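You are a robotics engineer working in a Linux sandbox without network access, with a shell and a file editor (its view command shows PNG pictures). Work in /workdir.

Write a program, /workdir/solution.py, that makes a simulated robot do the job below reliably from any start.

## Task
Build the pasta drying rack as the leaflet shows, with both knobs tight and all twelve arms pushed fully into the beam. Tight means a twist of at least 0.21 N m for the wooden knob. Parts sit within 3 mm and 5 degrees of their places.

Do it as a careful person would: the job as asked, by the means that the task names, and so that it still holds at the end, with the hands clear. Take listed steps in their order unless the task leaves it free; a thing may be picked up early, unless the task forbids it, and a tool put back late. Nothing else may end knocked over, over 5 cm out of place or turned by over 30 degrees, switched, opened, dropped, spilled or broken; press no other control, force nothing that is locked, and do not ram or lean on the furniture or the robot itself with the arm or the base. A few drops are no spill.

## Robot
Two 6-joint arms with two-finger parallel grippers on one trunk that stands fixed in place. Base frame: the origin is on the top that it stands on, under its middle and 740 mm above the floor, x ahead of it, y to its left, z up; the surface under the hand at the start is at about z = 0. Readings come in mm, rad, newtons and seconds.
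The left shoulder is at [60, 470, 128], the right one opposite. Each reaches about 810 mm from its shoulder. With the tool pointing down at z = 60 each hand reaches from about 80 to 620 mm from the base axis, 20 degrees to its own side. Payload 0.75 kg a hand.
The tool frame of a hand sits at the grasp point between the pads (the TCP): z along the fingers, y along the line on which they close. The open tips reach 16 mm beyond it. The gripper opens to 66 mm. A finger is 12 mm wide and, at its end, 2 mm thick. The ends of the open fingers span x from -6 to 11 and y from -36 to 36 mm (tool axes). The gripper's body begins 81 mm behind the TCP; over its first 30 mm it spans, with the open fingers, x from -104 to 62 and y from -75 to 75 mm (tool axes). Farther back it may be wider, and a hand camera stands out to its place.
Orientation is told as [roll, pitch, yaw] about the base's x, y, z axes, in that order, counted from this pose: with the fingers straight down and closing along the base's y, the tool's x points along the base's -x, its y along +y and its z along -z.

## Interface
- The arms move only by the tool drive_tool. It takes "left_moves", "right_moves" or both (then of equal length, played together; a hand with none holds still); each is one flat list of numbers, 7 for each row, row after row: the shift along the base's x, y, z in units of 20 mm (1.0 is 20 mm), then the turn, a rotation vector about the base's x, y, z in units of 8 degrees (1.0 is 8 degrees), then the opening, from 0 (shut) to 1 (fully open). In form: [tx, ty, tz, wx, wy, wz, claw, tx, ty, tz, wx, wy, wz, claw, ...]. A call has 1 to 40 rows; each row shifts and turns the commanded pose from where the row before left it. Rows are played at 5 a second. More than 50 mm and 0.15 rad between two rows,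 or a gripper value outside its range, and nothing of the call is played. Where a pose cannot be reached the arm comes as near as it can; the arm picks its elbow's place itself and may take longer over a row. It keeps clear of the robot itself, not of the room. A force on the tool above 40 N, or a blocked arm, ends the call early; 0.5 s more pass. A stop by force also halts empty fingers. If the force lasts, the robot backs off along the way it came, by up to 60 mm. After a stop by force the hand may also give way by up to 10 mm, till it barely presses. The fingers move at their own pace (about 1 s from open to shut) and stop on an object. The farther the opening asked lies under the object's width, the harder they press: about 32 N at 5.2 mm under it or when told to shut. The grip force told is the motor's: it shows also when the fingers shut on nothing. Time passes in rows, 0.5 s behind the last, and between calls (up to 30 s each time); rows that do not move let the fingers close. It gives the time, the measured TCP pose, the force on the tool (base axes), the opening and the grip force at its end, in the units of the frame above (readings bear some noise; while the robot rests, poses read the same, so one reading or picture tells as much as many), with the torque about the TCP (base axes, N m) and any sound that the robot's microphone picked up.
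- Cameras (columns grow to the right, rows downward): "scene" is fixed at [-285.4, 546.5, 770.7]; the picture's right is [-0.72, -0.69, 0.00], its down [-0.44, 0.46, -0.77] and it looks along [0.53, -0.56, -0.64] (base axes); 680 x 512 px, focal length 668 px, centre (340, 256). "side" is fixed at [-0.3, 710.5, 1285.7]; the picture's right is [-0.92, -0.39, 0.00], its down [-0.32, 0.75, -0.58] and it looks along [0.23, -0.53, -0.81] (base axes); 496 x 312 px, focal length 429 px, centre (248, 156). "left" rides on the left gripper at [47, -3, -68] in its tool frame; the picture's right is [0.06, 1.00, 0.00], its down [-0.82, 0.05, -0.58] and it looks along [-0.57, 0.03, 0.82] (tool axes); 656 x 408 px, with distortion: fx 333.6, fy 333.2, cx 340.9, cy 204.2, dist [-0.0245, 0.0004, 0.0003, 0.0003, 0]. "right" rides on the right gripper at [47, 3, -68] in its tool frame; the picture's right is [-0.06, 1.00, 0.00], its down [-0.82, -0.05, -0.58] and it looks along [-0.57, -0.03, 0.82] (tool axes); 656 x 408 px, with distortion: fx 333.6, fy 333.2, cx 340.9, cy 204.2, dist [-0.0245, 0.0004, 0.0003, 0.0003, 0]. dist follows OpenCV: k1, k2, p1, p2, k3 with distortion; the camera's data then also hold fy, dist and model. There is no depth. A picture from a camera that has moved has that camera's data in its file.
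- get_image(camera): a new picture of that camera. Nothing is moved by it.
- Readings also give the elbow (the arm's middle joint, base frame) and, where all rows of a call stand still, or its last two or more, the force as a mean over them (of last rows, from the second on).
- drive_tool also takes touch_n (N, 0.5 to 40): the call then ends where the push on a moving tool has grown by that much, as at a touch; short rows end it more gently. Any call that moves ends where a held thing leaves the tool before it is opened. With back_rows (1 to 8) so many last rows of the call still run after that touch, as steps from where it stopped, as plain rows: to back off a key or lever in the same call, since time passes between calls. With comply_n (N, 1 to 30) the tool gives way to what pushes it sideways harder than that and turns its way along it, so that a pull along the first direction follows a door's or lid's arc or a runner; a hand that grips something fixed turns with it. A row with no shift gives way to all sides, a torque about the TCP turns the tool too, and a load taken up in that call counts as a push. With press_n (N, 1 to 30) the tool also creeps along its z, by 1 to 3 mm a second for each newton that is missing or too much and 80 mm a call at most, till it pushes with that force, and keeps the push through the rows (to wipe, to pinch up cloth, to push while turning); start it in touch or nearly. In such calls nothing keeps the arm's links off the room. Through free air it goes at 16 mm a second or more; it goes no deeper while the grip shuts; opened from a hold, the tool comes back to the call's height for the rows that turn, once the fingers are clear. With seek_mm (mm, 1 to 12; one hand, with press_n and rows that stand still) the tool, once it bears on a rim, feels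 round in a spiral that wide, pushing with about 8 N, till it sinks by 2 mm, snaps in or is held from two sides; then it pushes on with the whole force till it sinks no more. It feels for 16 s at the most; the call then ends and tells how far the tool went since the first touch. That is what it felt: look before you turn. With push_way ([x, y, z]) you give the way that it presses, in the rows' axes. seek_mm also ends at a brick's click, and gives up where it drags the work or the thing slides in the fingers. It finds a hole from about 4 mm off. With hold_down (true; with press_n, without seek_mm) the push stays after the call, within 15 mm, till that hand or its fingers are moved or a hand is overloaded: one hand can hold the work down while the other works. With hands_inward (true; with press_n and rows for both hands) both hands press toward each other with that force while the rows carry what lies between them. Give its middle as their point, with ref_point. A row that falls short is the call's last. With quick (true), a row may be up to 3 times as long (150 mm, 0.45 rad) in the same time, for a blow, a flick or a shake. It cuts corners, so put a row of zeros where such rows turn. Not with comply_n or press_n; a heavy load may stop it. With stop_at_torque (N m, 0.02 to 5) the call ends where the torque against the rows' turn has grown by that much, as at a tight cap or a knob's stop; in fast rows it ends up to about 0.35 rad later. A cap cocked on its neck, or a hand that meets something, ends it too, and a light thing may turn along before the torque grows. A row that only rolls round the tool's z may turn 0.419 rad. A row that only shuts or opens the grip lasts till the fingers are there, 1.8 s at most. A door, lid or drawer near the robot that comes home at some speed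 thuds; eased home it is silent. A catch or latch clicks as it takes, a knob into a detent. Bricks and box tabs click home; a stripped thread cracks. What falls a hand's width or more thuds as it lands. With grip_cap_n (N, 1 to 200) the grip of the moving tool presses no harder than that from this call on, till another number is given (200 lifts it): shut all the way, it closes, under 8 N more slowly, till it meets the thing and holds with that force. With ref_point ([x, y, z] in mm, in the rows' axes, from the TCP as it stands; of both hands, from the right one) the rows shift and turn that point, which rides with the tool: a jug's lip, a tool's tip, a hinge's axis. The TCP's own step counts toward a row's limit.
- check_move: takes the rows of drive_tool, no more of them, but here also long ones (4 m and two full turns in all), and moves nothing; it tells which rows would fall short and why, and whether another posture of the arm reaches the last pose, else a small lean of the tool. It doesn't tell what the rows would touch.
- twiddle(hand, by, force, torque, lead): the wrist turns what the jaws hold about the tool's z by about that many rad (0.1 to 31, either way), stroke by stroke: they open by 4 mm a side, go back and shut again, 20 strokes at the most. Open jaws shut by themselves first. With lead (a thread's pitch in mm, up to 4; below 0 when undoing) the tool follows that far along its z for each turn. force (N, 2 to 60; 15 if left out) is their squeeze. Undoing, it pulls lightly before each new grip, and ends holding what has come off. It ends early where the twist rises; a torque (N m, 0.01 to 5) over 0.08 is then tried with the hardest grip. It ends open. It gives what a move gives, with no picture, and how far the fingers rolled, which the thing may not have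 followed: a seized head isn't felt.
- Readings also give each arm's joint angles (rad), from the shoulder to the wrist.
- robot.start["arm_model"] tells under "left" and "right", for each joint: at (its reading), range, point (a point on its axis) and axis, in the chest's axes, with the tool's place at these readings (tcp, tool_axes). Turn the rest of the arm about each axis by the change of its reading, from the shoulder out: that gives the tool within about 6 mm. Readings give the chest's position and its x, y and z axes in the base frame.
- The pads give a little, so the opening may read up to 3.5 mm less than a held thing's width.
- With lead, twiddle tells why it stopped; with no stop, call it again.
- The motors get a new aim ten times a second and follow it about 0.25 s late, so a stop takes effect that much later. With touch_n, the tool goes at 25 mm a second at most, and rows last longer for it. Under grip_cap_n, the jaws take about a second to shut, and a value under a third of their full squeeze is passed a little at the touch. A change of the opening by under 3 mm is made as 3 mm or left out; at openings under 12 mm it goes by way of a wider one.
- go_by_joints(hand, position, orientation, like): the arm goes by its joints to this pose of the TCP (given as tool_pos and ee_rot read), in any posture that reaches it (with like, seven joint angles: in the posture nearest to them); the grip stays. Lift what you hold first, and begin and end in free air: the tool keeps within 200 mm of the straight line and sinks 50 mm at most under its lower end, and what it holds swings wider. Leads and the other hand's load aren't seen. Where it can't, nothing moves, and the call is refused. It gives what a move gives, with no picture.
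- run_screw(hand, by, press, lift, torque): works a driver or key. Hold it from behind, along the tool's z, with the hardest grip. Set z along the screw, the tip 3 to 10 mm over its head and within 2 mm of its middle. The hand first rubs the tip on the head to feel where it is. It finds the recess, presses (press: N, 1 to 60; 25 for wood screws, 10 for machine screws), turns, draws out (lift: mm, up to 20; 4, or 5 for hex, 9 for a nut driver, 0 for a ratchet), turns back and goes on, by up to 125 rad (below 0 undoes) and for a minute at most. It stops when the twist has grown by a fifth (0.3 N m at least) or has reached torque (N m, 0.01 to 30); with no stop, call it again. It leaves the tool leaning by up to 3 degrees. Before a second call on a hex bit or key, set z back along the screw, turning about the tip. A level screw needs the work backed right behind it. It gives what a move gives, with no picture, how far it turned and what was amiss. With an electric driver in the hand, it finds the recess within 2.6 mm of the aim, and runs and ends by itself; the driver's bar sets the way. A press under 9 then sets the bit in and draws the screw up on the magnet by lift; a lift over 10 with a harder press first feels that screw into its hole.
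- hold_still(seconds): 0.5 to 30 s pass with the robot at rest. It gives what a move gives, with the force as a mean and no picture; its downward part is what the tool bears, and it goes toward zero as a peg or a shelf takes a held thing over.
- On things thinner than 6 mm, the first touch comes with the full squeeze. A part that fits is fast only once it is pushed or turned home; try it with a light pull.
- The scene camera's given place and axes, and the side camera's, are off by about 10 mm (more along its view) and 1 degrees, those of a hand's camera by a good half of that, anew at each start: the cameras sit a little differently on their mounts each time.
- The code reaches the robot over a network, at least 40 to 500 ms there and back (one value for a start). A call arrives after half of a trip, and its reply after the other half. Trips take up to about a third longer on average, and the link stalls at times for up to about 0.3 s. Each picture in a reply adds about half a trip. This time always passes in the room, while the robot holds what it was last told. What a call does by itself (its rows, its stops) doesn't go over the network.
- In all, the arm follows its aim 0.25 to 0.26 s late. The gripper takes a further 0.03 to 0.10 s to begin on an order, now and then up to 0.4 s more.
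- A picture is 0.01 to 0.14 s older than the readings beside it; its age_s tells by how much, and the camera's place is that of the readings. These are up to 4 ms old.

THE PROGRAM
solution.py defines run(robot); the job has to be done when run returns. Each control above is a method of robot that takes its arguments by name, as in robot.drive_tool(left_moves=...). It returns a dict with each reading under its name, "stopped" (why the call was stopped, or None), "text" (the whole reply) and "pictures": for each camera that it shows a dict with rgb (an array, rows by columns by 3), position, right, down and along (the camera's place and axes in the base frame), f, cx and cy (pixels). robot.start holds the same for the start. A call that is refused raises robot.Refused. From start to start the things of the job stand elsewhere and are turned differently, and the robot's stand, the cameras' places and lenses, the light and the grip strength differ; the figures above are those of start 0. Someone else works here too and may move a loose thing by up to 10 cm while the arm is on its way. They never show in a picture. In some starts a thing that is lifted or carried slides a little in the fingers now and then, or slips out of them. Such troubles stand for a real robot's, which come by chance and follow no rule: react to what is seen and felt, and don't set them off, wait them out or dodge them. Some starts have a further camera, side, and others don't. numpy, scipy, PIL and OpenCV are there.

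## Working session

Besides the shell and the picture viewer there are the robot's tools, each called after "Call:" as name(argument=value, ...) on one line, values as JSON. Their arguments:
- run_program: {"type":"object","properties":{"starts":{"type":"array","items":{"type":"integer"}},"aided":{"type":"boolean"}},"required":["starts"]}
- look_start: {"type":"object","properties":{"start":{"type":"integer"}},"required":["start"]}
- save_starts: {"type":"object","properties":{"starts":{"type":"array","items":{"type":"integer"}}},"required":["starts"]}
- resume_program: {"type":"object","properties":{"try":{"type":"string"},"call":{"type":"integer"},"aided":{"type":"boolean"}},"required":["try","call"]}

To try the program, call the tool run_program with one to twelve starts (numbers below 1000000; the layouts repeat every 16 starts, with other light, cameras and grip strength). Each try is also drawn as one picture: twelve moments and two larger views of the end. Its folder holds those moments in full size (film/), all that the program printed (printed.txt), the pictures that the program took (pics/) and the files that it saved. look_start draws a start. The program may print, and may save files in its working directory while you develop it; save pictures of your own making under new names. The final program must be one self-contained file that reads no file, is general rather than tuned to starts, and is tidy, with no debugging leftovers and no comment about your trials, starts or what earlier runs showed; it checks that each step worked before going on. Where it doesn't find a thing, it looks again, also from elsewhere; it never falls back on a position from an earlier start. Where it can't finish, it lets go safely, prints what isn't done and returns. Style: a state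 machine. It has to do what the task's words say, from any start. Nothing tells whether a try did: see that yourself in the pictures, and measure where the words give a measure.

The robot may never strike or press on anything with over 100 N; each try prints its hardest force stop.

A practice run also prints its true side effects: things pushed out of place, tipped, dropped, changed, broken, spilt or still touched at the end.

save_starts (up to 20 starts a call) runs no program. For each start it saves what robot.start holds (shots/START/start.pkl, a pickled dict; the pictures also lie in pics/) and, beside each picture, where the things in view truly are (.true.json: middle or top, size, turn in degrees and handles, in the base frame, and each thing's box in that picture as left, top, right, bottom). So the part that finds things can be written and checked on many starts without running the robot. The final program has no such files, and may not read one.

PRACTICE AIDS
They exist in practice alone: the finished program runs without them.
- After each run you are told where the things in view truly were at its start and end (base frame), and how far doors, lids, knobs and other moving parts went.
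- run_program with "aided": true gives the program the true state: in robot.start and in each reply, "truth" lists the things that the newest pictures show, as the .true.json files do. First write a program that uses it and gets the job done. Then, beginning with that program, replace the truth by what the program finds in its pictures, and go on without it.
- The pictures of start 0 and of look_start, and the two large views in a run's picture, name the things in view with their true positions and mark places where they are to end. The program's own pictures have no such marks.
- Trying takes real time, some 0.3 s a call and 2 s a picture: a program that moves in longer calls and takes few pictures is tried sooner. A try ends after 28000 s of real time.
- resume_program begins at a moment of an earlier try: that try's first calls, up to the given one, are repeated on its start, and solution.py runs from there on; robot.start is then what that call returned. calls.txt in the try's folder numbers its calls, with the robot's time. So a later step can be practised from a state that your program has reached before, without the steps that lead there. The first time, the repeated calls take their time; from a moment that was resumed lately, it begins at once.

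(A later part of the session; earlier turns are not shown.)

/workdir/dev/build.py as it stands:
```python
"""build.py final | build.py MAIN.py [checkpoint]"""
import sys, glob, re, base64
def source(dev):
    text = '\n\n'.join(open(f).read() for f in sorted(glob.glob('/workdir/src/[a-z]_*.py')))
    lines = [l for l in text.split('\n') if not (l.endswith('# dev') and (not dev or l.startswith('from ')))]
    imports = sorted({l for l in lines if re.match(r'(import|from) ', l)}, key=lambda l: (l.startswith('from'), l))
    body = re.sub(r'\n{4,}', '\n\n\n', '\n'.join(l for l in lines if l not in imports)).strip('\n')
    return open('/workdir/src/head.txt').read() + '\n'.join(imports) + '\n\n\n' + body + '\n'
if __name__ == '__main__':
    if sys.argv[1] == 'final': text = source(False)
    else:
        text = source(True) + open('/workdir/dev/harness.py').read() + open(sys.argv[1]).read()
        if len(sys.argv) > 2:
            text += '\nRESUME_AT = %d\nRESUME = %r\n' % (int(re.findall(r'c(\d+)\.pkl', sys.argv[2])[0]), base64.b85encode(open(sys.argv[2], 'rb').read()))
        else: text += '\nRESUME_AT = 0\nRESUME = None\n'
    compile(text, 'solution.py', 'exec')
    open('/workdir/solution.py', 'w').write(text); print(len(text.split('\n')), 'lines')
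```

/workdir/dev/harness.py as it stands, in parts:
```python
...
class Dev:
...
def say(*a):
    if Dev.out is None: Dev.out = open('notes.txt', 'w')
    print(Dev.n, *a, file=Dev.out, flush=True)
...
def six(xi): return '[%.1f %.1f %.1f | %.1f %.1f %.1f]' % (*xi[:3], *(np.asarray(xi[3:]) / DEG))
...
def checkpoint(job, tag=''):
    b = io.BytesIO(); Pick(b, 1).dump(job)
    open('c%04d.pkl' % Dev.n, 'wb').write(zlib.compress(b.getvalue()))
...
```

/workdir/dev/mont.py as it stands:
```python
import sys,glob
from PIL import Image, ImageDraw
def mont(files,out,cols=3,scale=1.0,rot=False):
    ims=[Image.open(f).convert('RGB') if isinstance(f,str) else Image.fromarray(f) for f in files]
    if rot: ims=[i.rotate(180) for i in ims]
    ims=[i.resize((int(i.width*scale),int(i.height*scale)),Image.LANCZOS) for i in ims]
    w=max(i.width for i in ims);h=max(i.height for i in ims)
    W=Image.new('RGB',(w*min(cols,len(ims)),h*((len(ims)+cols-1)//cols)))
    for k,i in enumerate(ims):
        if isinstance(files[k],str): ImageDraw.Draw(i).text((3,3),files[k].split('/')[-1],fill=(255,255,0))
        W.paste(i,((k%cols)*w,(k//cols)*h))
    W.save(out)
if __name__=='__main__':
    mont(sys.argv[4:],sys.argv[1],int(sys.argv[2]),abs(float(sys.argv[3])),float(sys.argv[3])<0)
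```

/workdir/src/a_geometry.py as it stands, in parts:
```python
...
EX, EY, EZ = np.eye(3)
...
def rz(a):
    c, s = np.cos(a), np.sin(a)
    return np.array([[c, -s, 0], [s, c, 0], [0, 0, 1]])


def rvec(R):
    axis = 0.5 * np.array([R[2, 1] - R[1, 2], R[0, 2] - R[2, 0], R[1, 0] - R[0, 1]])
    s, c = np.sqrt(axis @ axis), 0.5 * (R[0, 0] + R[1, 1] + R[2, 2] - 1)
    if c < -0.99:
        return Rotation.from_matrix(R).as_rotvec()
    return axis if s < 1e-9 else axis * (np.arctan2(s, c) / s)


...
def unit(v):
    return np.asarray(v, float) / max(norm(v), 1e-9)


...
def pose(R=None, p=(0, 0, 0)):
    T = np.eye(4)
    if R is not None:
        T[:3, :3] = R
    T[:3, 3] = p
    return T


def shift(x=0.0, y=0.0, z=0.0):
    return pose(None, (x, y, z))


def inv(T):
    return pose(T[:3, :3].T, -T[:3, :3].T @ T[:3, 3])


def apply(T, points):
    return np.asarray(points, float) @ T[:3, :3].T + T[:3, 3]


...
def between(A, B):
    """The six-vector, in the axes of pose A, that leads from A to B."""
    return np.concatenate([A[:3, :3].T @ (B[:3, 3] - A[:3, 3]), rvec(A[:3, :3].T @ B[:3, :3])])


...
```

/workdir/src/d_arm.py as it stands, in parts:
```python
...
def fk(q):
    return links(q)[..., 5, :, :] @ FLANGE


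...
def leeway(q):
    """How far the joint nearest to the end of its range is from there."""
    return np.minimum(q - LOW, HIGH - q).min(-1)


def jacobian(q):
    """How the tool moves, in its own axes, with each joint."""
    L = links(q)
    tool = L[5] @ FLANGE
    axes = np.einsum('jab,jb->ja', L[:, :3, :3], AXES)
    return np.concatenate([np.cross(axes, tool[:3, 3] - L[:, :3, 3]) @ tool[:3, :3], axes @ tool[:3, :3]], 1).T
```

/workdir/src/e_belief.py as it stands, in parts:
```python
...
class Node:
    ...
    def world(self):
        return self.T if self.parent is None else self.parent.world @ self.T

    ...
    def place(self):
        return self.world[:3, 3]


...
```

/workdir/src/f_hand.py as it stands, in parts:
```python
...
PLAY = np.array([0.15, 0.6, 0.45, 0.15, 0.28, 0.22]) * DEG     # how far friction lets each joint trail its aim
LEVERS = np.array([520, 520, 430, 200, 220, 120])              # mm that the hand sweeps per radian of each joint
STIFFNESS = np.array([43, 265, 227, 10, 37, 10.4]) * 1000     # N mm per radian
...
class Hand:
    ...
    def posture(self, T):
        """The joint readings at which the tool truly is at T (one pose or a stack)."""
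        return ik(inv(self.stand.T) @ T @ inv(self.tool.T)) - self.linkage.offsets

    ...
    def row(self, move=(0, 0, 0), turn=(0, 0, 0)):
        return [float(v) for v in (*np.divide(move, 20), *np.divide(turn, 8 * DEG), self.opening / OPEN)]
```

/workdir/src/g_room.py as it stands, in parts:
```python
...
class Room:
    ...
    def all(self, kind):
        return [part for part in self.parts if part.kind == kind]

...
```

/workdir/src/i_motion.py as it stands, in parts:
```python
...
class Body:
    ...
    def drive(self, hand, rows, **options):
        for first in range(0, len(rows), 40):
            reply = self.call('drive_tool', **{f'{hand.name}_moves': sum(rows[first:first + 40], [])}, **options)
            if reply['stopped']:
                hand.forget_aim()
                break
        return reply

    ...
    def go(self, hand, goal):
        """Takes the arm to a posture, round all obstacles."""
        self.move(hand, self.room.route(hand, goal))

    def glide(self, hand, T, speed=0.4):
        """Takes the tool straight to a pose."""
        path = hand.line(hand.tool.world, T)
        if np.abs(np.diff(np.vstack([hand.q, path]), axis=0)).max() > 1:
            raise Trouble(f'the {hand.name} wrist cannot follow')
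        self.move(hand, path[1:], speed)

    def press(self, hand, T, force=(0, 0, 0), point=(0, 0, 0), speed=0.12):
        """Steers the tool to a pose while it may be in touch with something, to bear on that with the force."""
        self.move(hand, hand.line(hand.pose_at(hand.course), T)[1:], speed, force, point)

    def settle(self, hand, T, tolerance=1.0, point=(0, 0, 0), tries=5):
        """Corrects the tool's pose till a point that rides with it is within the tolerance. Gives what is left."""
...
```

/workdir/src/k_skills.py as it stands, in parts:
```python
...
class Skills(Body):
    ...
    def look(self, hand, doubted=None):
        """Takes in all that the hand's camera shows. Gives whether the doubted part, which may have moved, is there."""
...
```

View /workdir/start0/pics/000_scene.png

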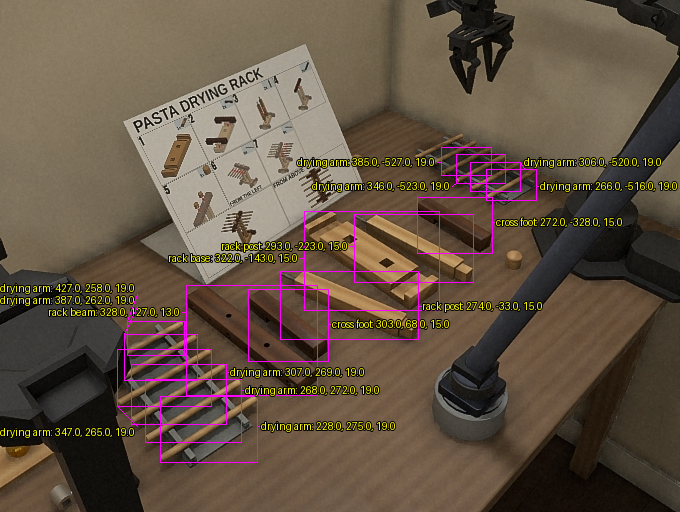

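```bash
cd /workdir && grep TAP runs/008_start14/notes.txt; ls runs/008_start14 | head -60; sed -n 1,60p runs/008_start14/notes.txt | cut -c1-220
```

```text
56 TAP (0, 2) [-0.5 2.0 16.8 | -0.1 0.1 -0.0] [-0.4 2.0 13.9 | 0.1 0.3 -0.1] [-0.6 1.6 11.9 | -3.9 -0.0 -0.1] F [3.  5.7 7.5] moved [-0.0 0.0 -0.0 | 0.0 0.0 0.0]
64 TAP (0, -2) [-0.1 -3.5 15.5 | -0.0 -0.1 -0.1] [-0.4 -3.5 14.1 | -0.0 -0.2 -0.0] [-0.4 -1.8 11.3 | -0.4 -0.2 0.2] F [-7.  -6.   0.1] moved [-1.0 -2.0 -0.0 | 0.0 0.0 -0.2]
73 TAP (2, 0) [2.4 1.5 21.9 | 0.2 -0.4 0.2] [2.7 1.9 20.9 | 0.2 -0.4 -0.3] [2.7 2.2 21.5 | -10.8 -1.3 -0.1] F [ 3.1  6.  20.8] moved [0.2 -0.1 0.0 | -0.0 0.0 -0.1]
81 TAP (-2, 0) [-1.2 1.0 20.7 | 0.4 -0.4 0.3] [-1.5 0.7 15.9 | 0.2 -0.5 0.0] [-0.7 1.1 15.2 | -0.6 -0.8 0.2] F [2.4 2.8 7.3] moved [-0.5 -0.6 -0.0 | 0.0 0.0 0.0]
90 TAP (0, 1) [-0.2 0.1 17.0 | -0.2 0.2 0.2] [-0.1 1.4 15.1 | -0.0 -0.0 0.0] [0.2 2.6 15.3 | -0.2 -0.6 0.0] F [ 0.3 -0.1 13.2] moved [-0.1 -0.6 -0.0 | 0.0 0.0 -0.1]
99 TAP (0, -1) [-0.1 -2.5 16.9 | -0.2 0.0 -0.1] [-0.2 -2.4 15.6 | -0.2 0.0 -0.0] [-0.3 -1.7 15.3 | 0.2 -0.2 0.2] F [-1.  -1.2 12. ] moved [0.3 -0.2 0.0 | -0.0 -0.0 0.0]
108 TAP (1, 0) [1.4 -0.3 18.1 | 0.0 -0.1 0.0] [0.0 -0.7 15.1 | 0.0 0.3 -0.0] [-0.1 1.5 15.0 | -0.0 -0.0 0.5] F [-2.7 -0.8 13.5] moved [0.3 -1.5 -0.0 | 0.0 0.0 -0.4]
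117 TAP (-1, 0) [-0.6 -0.5 18.6 | -0.0 -0.2 0.1] [-0.6 -1.2 15.5 | 0.0 0.1 -0.2] [0.4 -1.3 15.2 | 0.2 -0.3 0.2] F [ 0.   0.9 10.6] moved [-0.2 -0.1 0.0 | -0.0 0.0 0.0]
126 TAP (0, 0) [-1.5 -0.4 15.9 | 0.1 0.3 -0.1] [-1.0 0.4 15.7 | 0.3 -0.0 0.3] [0.2 0.1 15.4 | -0.3 -0.4 0.4] F [-0.8  0.7 11.1] moved [-0.3 -0.1 0.0 | 0.0 0.0 0.1]
135 TAP (0, 0) [-0.0 -0.0 16.8 | 0.0 -0.1 -0.3] [0.3 0.2 15.8 | 0.3 -0.3 -0.2] [0.1 -0.9 15.4 | 0.2 -0.5 -0.3] F [-2.7 -1.5 10.5] moved [0.2 0.5 0.0 | -0.0 0.0 0.0]
144 TAP (0, 0.5) [-1.3 -0.3 16.2 | -0.2 0.4 -0.5] [-0.4 -0.3 15.6 | 0.1 0.2 -0.2] [0.2 0.2 15.3 | 0.0 -0.1 -0.0] F [-3.6 -1.2 12.1] moved [-0.1 -0.1 0.0 | 0.0 0.0 -0.0]
153 TAP (0, -0.5) [0.8 0.1 19.1 | -0.1 -0.3 0.1] [1.2 0.4 15.6 | 0.3 -0.4 -0.1] [0.3 0.3 15.4 | -0.2 -0.6 0.0] F [-2.4 -2.2 13. ] moved [0.3 0.0 -0.0 | 0.0 0.0 -0.1]
162 TAP (0.5, 0) [0.6 -0.6 17.3 | -0.0 0.2 0.1] [1.4 -0.6 15.6 | 0.1 0.1 0.1] [0.4 -0.7 15.4 | 0.0 -0.3 0.0] F [ 3.9  3.1 13.9] moved [0.3 0.1 0.0 | -0.0 0.0 -0.0]
171 TAP (-0.5, 0) [-0.7 -0.1 17.7 | -0.3 -0.3 -0.2] [-0.3 0.9 15.7 | -0.1 -0.7 -0.3] [-0.4 0.7 15.6 | -0.4 -0.8 -0.0] F [1.4 1.5 7.6] moved [-0.0 -0.0 0.0 | 0.0 0.0 0.0]
calls.txt
film
film.png
log.pkl
notes.txt
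pics
printed.txt
solution.py
v0048_right.jpg
v0050_right.jpg
v0056_right.jpg
v0058_right.jpg
v0064_right.jpg
v0066_right.jpg
v0073_right.jpg
v0075_right.jpg
v0081_right.jpg
v0083_right.jpg
v0090_right.jpg
v0092_right.jpg
v0099_right.jpg
v0101_right.jpg
v0108_right.jpg
v0110_right.jpg
v0117_right.jpg
v0119_right.jpg
v0126_right.jpg
v0128_right.jpg
v0135_right.jpg
v0137_right.jpg
v0144_right.jpg
v0146_right.jpg
v0153_right.jpg
v0155_right.jpg
v0162_right.jpg
v0164_right.jpg
v0171_right.jpg
v0173_right.jpg
47 drive_tool {'right_moves': 12} t94.9 p[421.7, -95.6, 88.1] F[-10.6, -12.5, -3.3] M[0.24, -0.16, 0.03] gap29.2 
48 picture right
48   follow right foot 15 n84 s1.00 ok  [0.4 -0.1 0.8 | -0.2 0.7 -0.3] chi 3
48   follow right post 13 n73 s0.99 ok  [-0.6 0.4 0.6 | -0.3 0.1 0.1] chi 7
48   follow right base 10 n82 s1.00 ok  [0.3 -0.4 0.4 | 0.2 -0.2 -0.2] chi 6
49 drive_tool {'right_moves': 4} t97.0 p[420.6, -94.5, 65.1] F[0.9, 0.9, 3.7] M[-0.19, 0.32, 0.0] gap29.2 
49   settle right [0.8 -0.2 1.1 | 0.1 0.0 -0.1]
50 picture right
50   follow right foot 15 n84 s0.99 ok  [-0.1 -0.0 -0.0 | 0.1 0.0 -0.0] chi 0
50   follow right post 13 n82 s0.99 ok  [-0.5 0.0 0.3 | -0.5 0.1 0.1] chi 25
50   follow right base 10 n91 s1.00 ok  [0.2 -0.4 0.5 | 0.3 0.2 0.2] chi 9
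51 drive_tool {'right_moves': 1} t98.4 p[421.5, -92.3, 59.3] F[-11.1, -10.6, -0.9] M[-0.24, 0.13, 0.03] gap29.2 
51   settle right [-0.5 -0.4 -4.2 | -0.2 0.2 0.0]
52 drive_tool {'right_moves': 1} t99.3 p[420.8, -92.6, 54.7] F[2.8, 2.6, 3.1] M[-0.23, 0.2, 0.0] gap29.2 
52   settle right [0.3 -0.3 0.2 | -0.1 0.1 0.1]
52   settle right [0.3 -0.3 -1.3 | -0.1 0.1 0.1]
53 drive_tool {'right_moves': 1} t100.2 p[420.8, -92.7, 52.8] F[-9.2, -10.1, -0.8] M[0.22, -0.17, 0.03] gap29.2 
53   settle right [0.4 0.0 0.7 | 0.1 -0.0 0.0]
54 drive_tool {'right_moves': 7} t102.2 p[420.8, -92.8, 49.9] F[0.2, 2.3, 7.2] M[-0.46, 0.1, -0.03] gap29.2 
55 drive_tool {'right_moves': 5} t103.8 p[420.2, -91.6, 47.5] F[3.0, 5.7, 7.5] M[-0.35, 0.14, -0.03] gap29.2 
56 picture right
56   follow right foot 15 n87 s0.99 ok WIDER [1.1 -0.0 0.4 | -0.2 -3.9 0.1] chi 1
56   follow right base 10 n130 s0.99 ok  [-0.4 0.1 0.6 | 0.2 0.4 0.1] chi 7
56 TAP (0, 2) [-0.5 2.0 16.8 | -0.1 0.1 -0.0] [-0.4 2.0 13.9 | 0.1 0.3 -0.1] [-0.6 1.6 11.9 | -3.9 -0.0 -0.1] F [3.  5.7 7.5] moved [-0.0 0.0 -0.0 | 0.0 0.0 0.0]
57 drive_tool {'right_moves': 7} t106.5 p[419.7, -93.5, 55.4] F[14.5, 15.4, -2.5] M[-0.27, 0.15, 0.04] gap28.9 
58 picture right
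58   follow right foot 15 n87 s0.99 ok  [0.4 -0.0 0.2 | -0.2 -0.3 -0.0] chi 6
58   follow right base 10 n126 s1.00 ok  [-0.9 -0.1 0.4 | -0.2 0.3 -0.0] chi 8
59 drive_tool {'right_moves': 1} t107.9 p[420.3, -94.8, 56.4] F[13.4, 14.1, -1.7] M[-0.21, 0.32, -0.06] gap28.9 
59   settle right [0.8 -1.6 -2.1 | 0.1 -0.3 -0.2]
60 drive_tool {'right_moves': 1} t108.8 p[421.9, -96.3, 54.5] F[13.3, 13.5, -3.2] M[-0.19, 0.26, 0.0] gap28.9 
60   settle right [-0.6 -0.0 -0.4 | -0.1 0.1 -0.0]
60   settle right [-0.6 -0.0 -1.9 | -0.1 0.1 -0.0]
61 drive_tool {'right_moves': 1} t109.6 p[421.4, -97.8, 50.7] F[9.6, 10.8, -0.7] M[-0.15, 0.24, 0.0] gap28.9 
61   settle right [-0.1 1.5 2.0 | -0.0 0.1 0.1]
62 drive_tool {'right_moves': 8} t111.9 p[421.3, -98.1, 49.3] F[2.7, 2.5, 2.6] M[-0.23, 0.25, 0.02] gap28.9 
63 drive_tool {'right_moves': 5} t113.5 p[420.4, -98.6, 46.8] F[-7.0, -6.0, 0.1] M[0.25, -0.23, -0.03] gap28.9 
64 picture right
64   follow right foot 15 n87 s0.99 ok  [0.2 -0.0 0.0 | -0.0 -0.0 -0.0] chi 1
64   follow right base 10 n82 s1.00 ok WIDER [-1.1 -1.9 0.4 | 0.4 0.1 -0.2] chi 5
64 TAP (0, -2) [-0.1 -3.5 15.5 | -0.0 -0.1 -0.1] [-0.4 -3.5 14.1 | -0.0 -0.2 -0.0] [-0.4 -1.8 11.3 | -0.4 -0.2 0.2] F [-7.  -6.   0.1] moved [-1.0 -2.0 -0.0 | 0.0 0.0 -0.2]
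65 drive_tool {'right_moves': 6} t116.0 p[420.7, -100.1, 63.6] F[4.0, 4.7, -5.9] M[0.1, -0.24, 0.01] gap28.9 
66 picture right
66   follow right foot 15 n87 s0.98 ok  [0.0 0.0 0.1 | 0.1 0.0 0.0] chi 0
66   follow right post 13 n62 s0.98 ok  [0.1 -0.6 -0.7 | -0.3 -0.2 -0.3] chi 25
66   follow right base 10 n95 s1.00 ok WIDER [-1.9 -1.3 0.6 | 0.1 0.1 -0.5] chi 5
67 drive_tool {'right_moves': 5} t118.2 p[422.0, -97.4, 62.9] F[3.7, 4.6, 6.8] M[-0.43, 0.07, 0.02] gap29.2 
67   settle right [-0.9 -1.8 -8.8 | -0.8 0.5 0.1]
68 drive_tool {'right_moves': 1} t119.1 p[421.2, -97.8, 57.3] F[1.9, 2.4, 7.5] M[-0.2, 0.05, 0.01] gap29.2 
68   settle right [-0.2 -1.4 -3.1 | -0.5 0.1 -0.3]
69 drive_tool {'right_moves': 1} t119.9 p[421.1, -97.7, 57.2] F[-1.6, -0.3, 8.2] M[0.08, 0.08, 0.06] gap29.2 
69   settle right [-0.1 -1.3 -3.0 | -0.4 0.3 -0.3]
69   settle right [-0.2 -1.3 -4.5 | -0.4 0.3 -0.3]
70 drive_tool {'right_moves': 1} t120.8 p[421.0, -97.7, 57.1] F[-3.3, -2.8, 11.6] M[0.04, -0.01, 0.14] gap29.2 
70   settle right [0.0 -1.4 -4.4 | -0.2 0.4 -0.2]
71 drive_tool {'right_moves': 6} t122.6 p[421.0, -97.2, 56.0] F[-0.4, 2.0, 17.2] M[-0.22, 0.06, 0.13] gap29.2 
72 drive_tool {'right_moves': 5} t124.3 p[421.1, -96.2, 54.5] F[3.1, 6.0, 20.8] M[-0.14, 0.13, 0.04] gap29.2 
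73 picture right
73   follow right foot 15 n69 s0.99 ok WIDER [-0.6 -0.0 1.8 | 0.1 -11.4 0.1] chi 6
73   follow right base 10 n139 s0.87 ok  [0.0 -0.1 1.3 | -0.3 0.7 -0.3] chi 19
```

```bash
cd /workdir && cat > dev/e7.py <<'EOF'
def tr(names):
    return [(t['name'], t['centre'], t['yaw']) for t in Dev.truth if t['name'] in names]
def ramp(b, plan, seat, offs, tip, forces):
    hand, part = plan.hand, plan.part; holder = b.room.all(seat.holder)[0]
    u = EX; v = np.cross(u, seat.way)
    def at(d, o): return holder.world @ shift(*(-seat.way * (seat.depth + d) + o[0] * u + o[1] * v)) @ plan.goal @ inv(part.T)
    def xi():
        t = shift(*apply(inv(plan.goal) @ seat.T, tip))
        xi = between(holder.world @ plan.goal @ t, part.world @ t); R = plan.goal[:3, :3]; return np.r_[R @ xi[:3], R @ xi[3:]]
    where = lambda: six(xi())
    b.go(hand, hand.posture(at(35, (0, 0)))); b.look(hand, holder)
    b.glide(hand, at(18, (0, 0))); b.settle(hand, at(18, (0, 0)), 1); b.look(hand, holder)
    for o in offs:
        b.glide(hand, at(7, o), .2); b.settle(hand, at(4, o), 1.0, tries=2); b.settle(hand, at(2.5, o), 0, tries=1); say('RAMP0', where()); H = holder.world
        pt = apply(part.T @ inv(plan.goal) @ seat.T, tip); way = holder.world[:3, :3] @ seat.way
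        for f in forces:
            d = -xi()[:3] @ seat.way - seat.depth
            b.press(hand, at(min(d, 0) - 1, o), f * way, pt, .08); w1 = where(); b.look(hand, holder)
            say('RAMP', o, f, w1, where(), 'F', hand.force, 'moved', six(between(H, holder.world)), tr(['rack base', 'cross foot']))
        checkpoint(b)
def main(robot, b):
    for h in b.room.hands: h.course = h.q; h.push = np.zeros(6)
    ramp(b, b.pl, b.S[0], [(0, 0)], (0, 0, -7), (0, 3, 6, 9, 12, 16, 20, 24))
EOF
python3 dev/build.py dev/e7.py runs/007_start14/c0046.pkl && cd dev && python3 dry.py 14 007_start14; tail -3 ../tmp/dry/notes.txt | cut -c1-200
```

```text
1617 lines
calls 70 real 0 s, cpu 1 s
69 drive_tool {'right_moves': 12} t24.8 p[411.3, -108.5, -89.1] F[2.5, 0.3, -6.8] M[0.19, -0.23, -0.04] gap29.2 
70 picture right
70 RAMP (0, 0) 24 [-14.8 -12.3 -126.0 | -2.1 3.4 0.3] [-14.8 -12.3 -126.0 | -2.1 3.4 0.3] F [ 2.5  0.3 -6.8] moved [0.0 0.0 0.0 | 0.0 0.0 0.0] [('rack base', [316.0, -107.0, 15.0], 100.0), ('cross foo
```

Call:
resume_program(try="007_start14", call=46, aided=true)

```text
start 14: the program ran to its end; ended at 118 s after 24 calls; force stops 0; side effects: pr base is still touched; pr foot1 is still touched; picture: runs/009_start14/film.png
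truly, at the start (base frame, mm): rack base middle [316.0, -107.0, 15.0], turned 100.0 degrees; cross foot middle [282.0, 63.0, 15.0], turned -5.0 degrees; rack post middle [367.0, -6.0, 15.0], turned -91.0 degrees; cross foot middle [331.0, -337.0, 15.0], turned -3.0 degrees; rack post middle [379.0, -258.0, 15.0], turned -90.0 degrees; rack beam middle [301.0, 151.0, 13.0], turned 90.0 degrees; drying arm middle [262.0, 286.0, 19.0], turned -92.0 degrees; drying arm middle [302.0, 284.0, 19.0], turned -92.0 degrees; drying arm middle [342.0, 283.0, 19.0], turned -92.0 degrees; drying arm middle [382.0, 281.0, 19.0], turned -92.0 degrees; drying arm middle [422.0, 279.0, 19.0], turned -92.0 degrees; drying arm middle [462.0, 278.0, 19.0], turned -92.0 degrees; drying arm middle [253.0, -504.0, 19.0], turned -100.0 degrees; drying arm middle [292.0, -511.0, 19.0], turned -100.0 degrees; drying arm middle [332.0, -518.0, 19.0], turned -100.0 degrees; drying arm middle [371.0, -524.0, 19.0], turned -100.0 degrees
truly, at the end (base frame, mm): rack base middle [317.0, -107.0, 15.0], turned 100.0 degrees; cross foot middle [282.0, 63.0, 15.0], turned -5.0 degrees; rack post middle [117.0, -69.0, 15.0], turned 179.0 degrees; cross foot middle [420.0, -88.0, 25.0], turned -80.0 degrees; rack post middle [379.0, -258.0, 15.0], turned -90.0 degrees; rack beam middle [301.0, 151.0, 13.0], turned 90.0 degrees; drying arm middle [262.0, 286.0, 19.0], turned -92.0 degrees; drying arm middle [302.0, 284.0, 19.0], turned -92.0 degrees; drying arm middle [342.0, 283.0, 19.0], turned -92.0 degrees; drying arm middle [382.0, 281.0, 19.0], turned -92.0 degrees; drying arm middle [422.0, 279.0, 19.0], turned -92.0 degrees; drying arm middle [462.0, 278.0, 19.0], turned -92.0 degrees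; drying arm middle [253.0, -504.0, 19.0], turned -100.0 degrees; drying arm middle [292.0, -511.0, 19.0], turned -100.0 degrees; drying arm middle [332.0, -518.0, 19.0], turned -100.0 degrees; drying arm middle [371.0, -524.0, 19.0], turned -100.0 degrees
calls 70 real 31 s, cpu 4 s
```

```bash
cd /workdir && grep RAMP runs/009_start14/notes.txt | cut -c1-300; python3 dev/mont.py tmp/m.png 2 0.7 runs/009_start14/v0056_right.jpg runs/009_start14/v0062_right.jpg runs/009_start14/v0066_right.jpg runs/009_start14/v0070_right.jpg
```

```text
54 RAMP0 [-0.1 1.0 18.5 | 0.1 0.0 0.3]
56 RAMP (0, 0) 0 [-0.8 0.2 14.7 | 0.0 0.0 0.2] [-1.2 -0.7 14.7 | -0.2 -0.2 -0.2] F [-1.4 -2.5  3.6] moved [0.1 0.0 -0.0 | 0.0 0.0 0.0] [('rack base', [317.0, -107.0, 15.0], 100.0), ('cross foot', [282.0, 63.0, 15.0], -5.0), ('cross foot', [419.0, -88.0, 30.0], -80.0)]
58 RAMP (0, 0) 3 [0.3 1.0 14.4 | 0.1 0.1 -0.2] [0.2 0.4 14.3 | 0.1 0.0 -0.2] F [-7.8 -7.4  1.9] moved [0.1 0.1 -0.0 | 0.0 0.0 0.0] [('rack base', [317.0, -107.0, 15.0], 100.0), ('cross foot', [282.0, 63.0, 15.0], -5.0), ('cross foot', [420.0, -87.0, 30.0], -80.0)]
60 RAMP (0, 0) 6 [-0.0 0.1 10.4 | 0.1 0.5 0.2] [-0.4 -1.2 10.4 | -0.9 0.4 -0.0] F [-2.9 -2.6  2.5] moved [0.1 0.1 -0.0 | 0.0 0.0 0.0] [('rack base', [317.0, -107.0, 15.0], 100.0), ('cross foot', [282.0, 63.0, 15.0], -5.0), ('cross foot', [420.0, -87.0, 26.0], -80.0)]
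62 RAMP (0, 0) 9 [-0.4 -1.3 9.6 | -0.5 0.2 -0.0] [-0.5 -1.4 9.6 | -0.5 0.1 -0.2] F [ 5.7  6.8 12.5] moved [0.2 0.1 -0.0 | 0.0 0.0 0.0] [('rack base', [317.0, -107.0, 15.0], 100.0), ('cross foot', [282.0, 63.0, 15.0], -5.0), ('cross foot', [420.0, -87.0, 25.0], -80.0)]
64 RAMP (0, 0) 12 [-0.2 -1.2 9.8 | -0.0 0.2 0.1] [-0.4 -1.4 9.7 | -0.2 0.2 0.0] F [-8.2 -7.4 11.9] moved [0.2 0.1 -0.0 | 0.0 0.0 0.0] [('rack base', [317.0, -107.0, 15.0], 100.0), ('cross foot', [282.0, 63.0, 15.0], -5.0), ('cross foot', [420.0, -87.0, 25.0], -79.0)]
66 RAMP (0, 0) 16 [-0.2 -1.3 9.8 | -0.0 0.1 0.1] [-0.4 -1.4 9.7 | -0.1 0.0 0.0] F [ 5.3  6.3 18.3] moved [0.2 0.1 -0.0 | 0.0 0.0 0.0] [('rack base', [317.0, -107.0, 15.0], 100.0), ('cross foot', [282.0, 63.0, 15.0], -5.0), ('cross foot', [420.0, -87.0, 25.0], -79.0)]
68 RAMP (0, 0) 20 [-0.3 -1.3 9.7 | 0.0 -0.1 0.1] [-0.4 -1.4 9.7 | -0.0 -0.2 -0.0] F [-4.  -4.6 16.3] moved [0.2 0.1 -0.0 | 0.0 0.0 0.0] [('rack base', [317.0, -107.0, 15.0], 100.0), ('cross foot', [282.0, 63.0, 15.0], -5.0), ('cross foot', [420.0, -87.0, 25.0], -80.0)]
70 RAMP (0, 0) 24 [-0.5 -1.5 9.6 | -0.1 -0.1 -0.0] [-0.5 -1.5 9.6 | -0.1 -0.1 -0.1] F [-5.  -5.1 21.2] moved [0.2 0.1 -0.0 | 0.0 0.0 0.0] [('rack base', [317.0, -107.0, 15.0], 100.0), ('cross foot', [282.0, 63.0, 15.0], -5.0), ('cross foot', [420.0, -88.0, 25.0], -80.0)]
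```

View /workdir/tmp/m.png

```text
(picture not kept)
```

```bash
cd /workdir && sed -n 1,75p runs/009_start14/notes.txt | cut -c1-170
```

```text
47 drive_tool {'right_moves': 12} t94.9 p[421.6, -95.7, 87.5] F[-10.5, -12.5, -3.3] M[0.25, -0.14, 0.02] gap29.2 
48 picture right
48   follow right foot 15 n84 s1.00 ok  [0.4 -0.1 0.8 | -0.2 0.7 -0.3] chi 3
48   follow right post 13 n75 s0.96 ok  [-0.7 0.4 0.2 | -0.3 0.1 0.1] chi 11
48   follow right base 10 n83 s1.00 ok  [0.3 -0.4 0.5 | 0.2 -0.1 -0.3] chi 8
49 drive_tool {'right_moves': 4} t96.9 p[421.5, -95.0, 68.6] F[1.5, 1.4, 3.9] M[-0.19, 0.32, 0.0] gap29.2 
49   settle right [-0.1 0.4 0.3 | -0.2 0.2 0.2]
50 picture right
50   follow right foot 15 n84 s0.99 ok  [-0.1 -0.1 -0.0 | -0.1 0.0 -0.1] chi 1
50   follow right post 13 n101 s0.98 ok  [-0.2 0.1 0.4 | -0.5 -0.1 0.2] chi 23
50   follow right base 10 n91 s1.00 ok  [0.3 -0.5 0.6 | 0.3 0.1 0.1] chi 8
51 drive_tool {'right_moves': 4} t98.9 p[421.2, -94.7, 57.0] F[-1.4, -0.8, 2.4] M[-0.18, 0.27, 0.0] gap29.2 
51   settle right [0.5 0.0 -2.0 | 0.2 -0.3 0.1]
52 drive_tool {'right_moves': 1} t99.8 p[421.0, -95.5, 52.5] F[9.2, 9.8, -0.3] M[-0.22, 0.25, -0.06] gap29.2 
52   settle right [0.5 0.6 2.4 | 0.2 -0.1 0.0]
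53 drive_tool {'right_moves': 1} t100.6 p[421.8, -93.8, 54.8] F[-0.9, -0.2, -5.8] M[0.17, -0.23, -0.01] gap29.2 
53   settle right [-0.3 -0.9 0.1 | -0.0 0.1 -0.3]
53   settle right [-0.3 -0.9 -1.4 | -0.0 0.1 -0.3]
54 drive_tool {'right_moves': 1} t101.5 p[421.3, -93.8, 54.3] F[11.4, 12.5, -0.7] M[-0.29, 0.13, -0.01] gap29.2 
54   settle right [0.2 -0.9 -1.0 | -0.1 -0.0 -0.3]
54 RAMP0 [-0.1 1.0 18.5 | 0.1 0.0 0.3]
55 drive_tool {'right_moves': 6} t103.4 p[420.8, -94.6, 50.5] F[-1.4, -2.5, 3.6] M[-0.12, 0.29, 0.03] gap29.2 
56 picture right
56   follow right foot 15 n84 s0.99 ok  [0.3 -0.0 -0.1 | -0.0 0.1 0.0] chi 1
56   follow right base 10 n83 s1.00 ok  [0.5 0.1 0.5 | 0.3 0.3 0.5] chi 12
56 RAMP (0, 0) 0 [-0.8 0.2 14.7 | 0.0 0.0 0.2] [-1.2 -0.7 14.7 | -0.2 -0.2 -0.2] F [-1.4 -2.5  3.6] moved [0.1 0.0 -0.0 | 0.0 0.0 0.0] [('rack base', [317.0, -107.0, 15.0
57 drive_tool {'right_moves': 4} t105.4 p[422.2, -92.9, 50.3] F[-7.8, -7.4, 1.9] M[-0.04, -0.28, -0.07] gap29.2 
58 picture right
58   follow right foot 15 n84 s0.99 ok  [0.3 -0.0 -0.0 | -0.1 0.0 -0.0] chi 1
58   follow right base 10 n104 s0.99 ok  [0.1 0.5 0.4 | 0.1 0.1 0.1] chi 3
58 RAMP (0, 0) 3 [0.3 1.0 14.4 | 0.1 0.1 -0.2] [0.2 0.4 14.3 | 0.1 0.0 -0.2] F [-7.8 -7.4  1.9] moved [0.1 0.1 -0.0 | 0.0 0.0 0.0] [('rack base', [317.0, -107.0, 15.0], 1
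59 drive_tool {'right_moves': 4} t107.4 p[422.1, -93.4, 46.4] F[-2.9, -2.6, 2.5] M[-0.16, 0.03, 0.0] gap28.9 
60 picture right
60   follow right foot 15 n84 s1.00 ok WIDER [0.8 -0.0 0.0 | -0.0 -0.9 -0.1] chi 0
60   follow right base 10 n92 s1.00 ok  [0.5 0.2 0.2 | 0.1 0.1 0.2] chi 5
60 RAMP (0, 0) 6 [-0.0 0.1 10.4 | 0.1 0.5 0.2] [-0.4 -1.2 10.4 | -0.9 0.4 -0.0] F [-2.9 -2.6  2.5] moved [0.1 0.1 -0.0 | 0.0 0.0 0.0] [('rack base', [317.0, -107.0, 15.0]
61 drive_tool {'right_moves': 5} t109.6 p[422.1, -93.6, 45.6] F[5.7, 6.8, 12.5] M[-0.4, -0.07, -0.08] gap28.9 
62 picture right
62   follow right foot 15 n85 s0.99 ok  [0.2 -0.0 0.0 | -0.0 -0.1 -0.0] chi 1
62   follow right base 10 n94 s1.00 ok  [0.2 -0.3 0.1 | 0.1 0.1 0.2] chi 3
62 RAMP (0, 0) 9 [-0.4 -1.3 9.6 | -0.5 0.2 -0.0] [-0.5 -1.4 9.6 | -0.5 0.1 -0.2] F [ 5.7  6.8 12.5] moved [0.2 0.1 -0.0 | 0.0 0.0 0.0] [('rack base', [317.0, -107.0, 15.0
63 drive_tool {'right_moves': 5} t111.9 p[422.2, -93.8, 45.7] F[-8.2, -7.4, 11.9] M[0.23, -0.49, -0.05] gap28.9 
64 picture right
64   follow right foot 15 n85 s0.99 ok  [0.0 -0.0 0.0 | -0.0 -0.1 -0.0] chi 1
64   follow right base 10 n89 s1.00 ok  [0.4 0.3 0.1 | 0.1 0.0 0.1] chi 2
64 RAMP (0, 0) 12 [-0.2 -1.2 9.8 | -0.0 0.2 0.1] [-0.4 -1.4 9.7 | -0.2 0.2 0.0] F [-8.2 -7.4 11.9] moved [0.2 0.1 -0.0 | 0.0 0.0 0.0] [('rack base', [317.0, -107.0, 15.0]
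65 drive_tool {'right_moves': 1} t113.3 p[422.2, -93.9, 45.6] F[5.3, 6.3, 18.3] M[-0.4, 0.1, -0.06] gap28.9 
66 picture right
66   follow right foot 15 n85 s0.99 ok  [0.0 -0.0 0.0 | 0.0 -0.1 -0.0] chi 1
66   follow right base 10 n89 s1.00 ok  [0.3 0.1 0.2 | 0.1 0.0 0.1] chi 2
66 RAMP (0, 0) 16 [-0.2 -1.3 9.8 | -0.0 0.1 0.1] [-0.4 -1.4 9.7 | -0.1 0.0 0.0] F [ 5.3  6.3 18.3] moved [0.2 0.1 -0.0 | 0.0 0.0 0.0] [('rack base', [317.0, -107.0, 15.0]
67 drive_tool {'right_moves': 4} t115.4 p[422.2, -94.0, 45.6] F[-4.0, -4.6, 16.3] M[0.3, -0.07, -0.09] gap28.9 
68 picture right
68   follow right foot 15 n85 s0.99 ok  [0.1 0.0 0.0 | 0.0 -0.1 -0.0] chi 1
68   follow right base 10 n91 s1.00 ok  [0.2 -0.1 0.1 | 0.0 0.0 0.2] chi 1
68 RAMP (0, 0) 20 [-0.3 -1.3 9.7 | 0.0 -0.1 0.1] [-0.4 -1.4 9.7 | -0.0 -0.2 -0.0] F [-4.  -4.6 16.3] moved [0.2 0.1 -0.0 | 0.0 0.0 0.0] [('rack base', [317.0, -107.0, 15.
69 drive_tool {'right_moves': 4} t117.4 p[422.2, -94.0, 45.6] F[-5.0, -5.1, 21.2] M[0.27, -0.23, -0.09] gap28.9 
70 picture right
70   follow right foot 15 n85 s0.99 ok  [0.0 0.0 0.0 | 0.0 -0.1 -0.0] chi 0
70   follow right base 10 n91 s1.00 ok  [-0.0 -0.1 0.0 | 0.0 0.0 0.1] chi 0
70 RAMP (0, 0) 24 [-0.5 -1.5 9.6 | -0.1 -0.1 -0.0] [-0.5 -1.5 9.6 | -0.1 -0.1 -0.1] F [-5.  -5.1 21.2] moved [0.2 0.1 -0.0 | 0.0 0.0 0.0] [('rack base', [317.0, -107.0, 1
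```

```bash
cd /workdir && cat > dev/e8.py <<'EOF'
def stir_aims(hand, point, moves, drag, light):
    R = hand.tool.world[:3, :3]; J = jacobian(hand.q + hand.linkage.offsets)
    Jp, Jw = R @ (J[:3] + np.cross(J[3:].T, point).T), R @ J[3:]
    H = (np.diag((PLAY * LEVERS ** 2) ** 2) if light else np.eye(6)) + 300 ** 2 * Jw.T @ Jw
    G = np.linalg.solve(H, Jp.T); G = G @ np.linalg.inv(Jp @ G)
    aims = [hand.aim]; way = hand.way.copy(); last = np.zeros(3)
    for m in moves:
        way = np.clip(way + G @ (m - last) * LEVERS / 0.8, -1, 1)
        aims.append(hand.aim + G @ m + (way - hand.way) * PLAY + Jp.T @ (drag * unit(m - last)) / STIFFNESS); last = m
    aims.append(hand.aim)
    T = fk(np.array(aims))
    say('G', (G * LEVERS[:, None]).T.round(2).tolist())
    return [hand.row(B[:3, 3] - A[:3, 3], rvec(B[:3, :3] @ A[:3, :3].T)) for A, B in zip(T, T[1:])]
def main(robot, b):
    for h in b.room.hands: h.course = h.q; h.push = np.zeros(6)
    hand, part, base = b.pl.hand, b.pl.part, b.room.base
    goal = max([pose(rz(k * np.pi), (0, 0, 30)) for k in range(2)], key=lambda g: leeway(hand.posture(base.world @ g @ inv(part.T))))
    at = lambda d: base.world @ shift(z=d) @ goal @ inv(part.T)
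    b.go(hand, hand.posture(at(35))); b.look(hand, base)
    pt = apply(part.T, (0, 0, -15))
    for light in (0, 1):
        for N, drag in ((-5, 0), (2, 0), (2, .5), (2, 1.0), (4, 1.5)):
            b.press(hand, at(10), speed=.3); b.settle(hand, at(10), 1.5); b.press(hand, at(0 if N > 0 else 5), (0, 0, -max(N, 0)), pt, .08)
            p0 = apply(hand.tool.world, pt); z0 = p0[2] - base.place[2] - 15
            a = np.arange(1, 25) * np.pi / 4; r = np.minimum(a / (2 * np.pi), 1) * 3
            rows = stir_aims(hand, pt, np.column_stack([r * np.cos(a), r * np.sin(a), 0 * a]), drag, light)
            b.drive(hand, rows[:16]); out = [apply(hand.tool.world, pt) - p0]; F = [hand.force[2]]
            for i in range(16, 25):
                b.drive(hand, rows[i:i + 1]); out.append(apply(hand.tool.world, pt) - p0); F.append(hand.force[2])
            H = base.world; b.look(hand, base); out = np.array(out).round(1)
            say('STIR', light, N, drag, 'z0 %.1f' % z0, 'moved', six(between(H, base.world)), '\nSTIR x', out[:, 0], '\nSTIR y', out[:, 1], '\nSTIR z', out[:, 2], '\nSTIR F', np.array(F))
EOF
python3 dev/build.py dev/e8.py runs/007_start14/c0046.pkl && cd dev && python3 dry.py 14 007_start14; grep -E "STIR|G " ../tmp/dry/notes.txt | tail -6 | cut -c1-200
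```

```text
1625 lines
calls 228 real 0 s, cpu 1 s
217 G [[-0.4, 0.0, -0.06, -0.44, -0.49, 0.01], [0.28, 0.01, -0.07, 0.3, -0.71, 0.0], [-0.02, -0.49, -0.9, 0.02, 0.81, -0.01]]
228 STIR 1 4 1.5 z0 -18.0 moved [0.0 0.0 0.0 | 0.0 0.0 0.0] 
STIR x [  4.6  -5.9 -12.  -11.5  -3.9   6.4  12.5  12.2   4.6   0. ] 
STIR y [  4.6  12.2  11.9   3.9  -5.5 -13.1 -13.   -4.9   4.6   0. ] 
STIR z [ 2.4  2.3  1.4  0.4 -0.2  0.1  0.9  1.8  2.4  0. ] 
STIR F [-6.8 -6.8 -6.8 -6.8 -6.8 -6.8 -6.8 -6.8 -6.8 -6.8]
```

Call:
resume_program(try="007_start14", call=46)

```text
start 14: the program ran to its end; ended at 279 s after 161 calls; force stops 0; side effects: pr foot1 is still touched; picture: runs/010_start14/film.png
truly, at the start (base frame, mm): rack base middle [316.0, -107.0, 15.0], turned 100.0 degrees; cross foot middle [282.0, 63.0, 15.0], turned -5.0 degrees; rack post middle [367.0, -6.0, 15.0], turned -91.0 degrees; cross foot middle [331.0, -337.0, 15.0], turned -3.0 degrees; rack post middle [379.0, -258.0, 15.0], turned -90.0 degrees; rack beam middle [301.0, 151.0, 13.0], turned 90.0 degrees; drying arm middle [262.0, 286.0, 19.0], turned -92.0 degrees; drying arm middle [302.0, 284.0, 19.0], turned -92.0 degrees; drying arm middle [342.0, 283.0, 19.0], turned -92.0 degrees; drying arm middle [382.0, 281.0, 19.0], turned -92.0 degrees; drying arm middle [422.0, 279.0, 19.0], turned -92.0 degrees; drying arm middle [462.0, 278.0, 19.0], turned -92.0 degrees; drying arm middle [253.0, -504.0, 19.0], turned -100.0 degrees; drying arm middle [292.0, -511.0, 19.0], turned -100.0 degrees; drying arm middle [332.0, -518.0, 19.0], turned -100.0 degrees; drying arm middle [371.0, -524.0, 19.0], turned -100.0 degrees
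truly, at the end (base frame, mm): rack base middle [317.0, -107.0, 15.0], turned 100.0 degrees; cross foot middle [282.0, 63.0, 15.0], turned -5.0 degrees; rack post middle [117.0, -69.0, 15.0], turned 179.0 degrees; cross foot middle [326.0, -112.0, 45.0], turned 9.0 degrees; rack post middle [379.0, -258.0, 15.0], turned -90.0 degrees; rack beam middle [301.0, 151.0, 13.0], turned 90.0 degrees; drying arm middle [262.0, 286.0, 19.0], turned -92.0 degrees; drying arm middle [302.0, 284.0, 19.0], turned -92.0 degrees; drying arm middle [342.0, 283.0, 19.0], turned -92.0 degrees; drying arm middle [382.0, 281.0, 19.0], turned -92.0 degrees; drying arm middle [422.0, 279.0, 19.0], turned -92.0 degrees; drying arm middle [462.0, 278.0, 19.0], turned -92.0 degrees; drying arm middle [253.0, -504.0, 19.0], turned -100.0 degrees; drying arm middle [292.0, -511.0, 19.0], turned -100.0 degrees; drying arm middle [332.0, -518.0, 19.0], turned -100.0 degrees; drying arm middle [450.0, -538.0, 19.0], turned -100.0 degrees
calls 207 real 192 s, cpu 5 s
```

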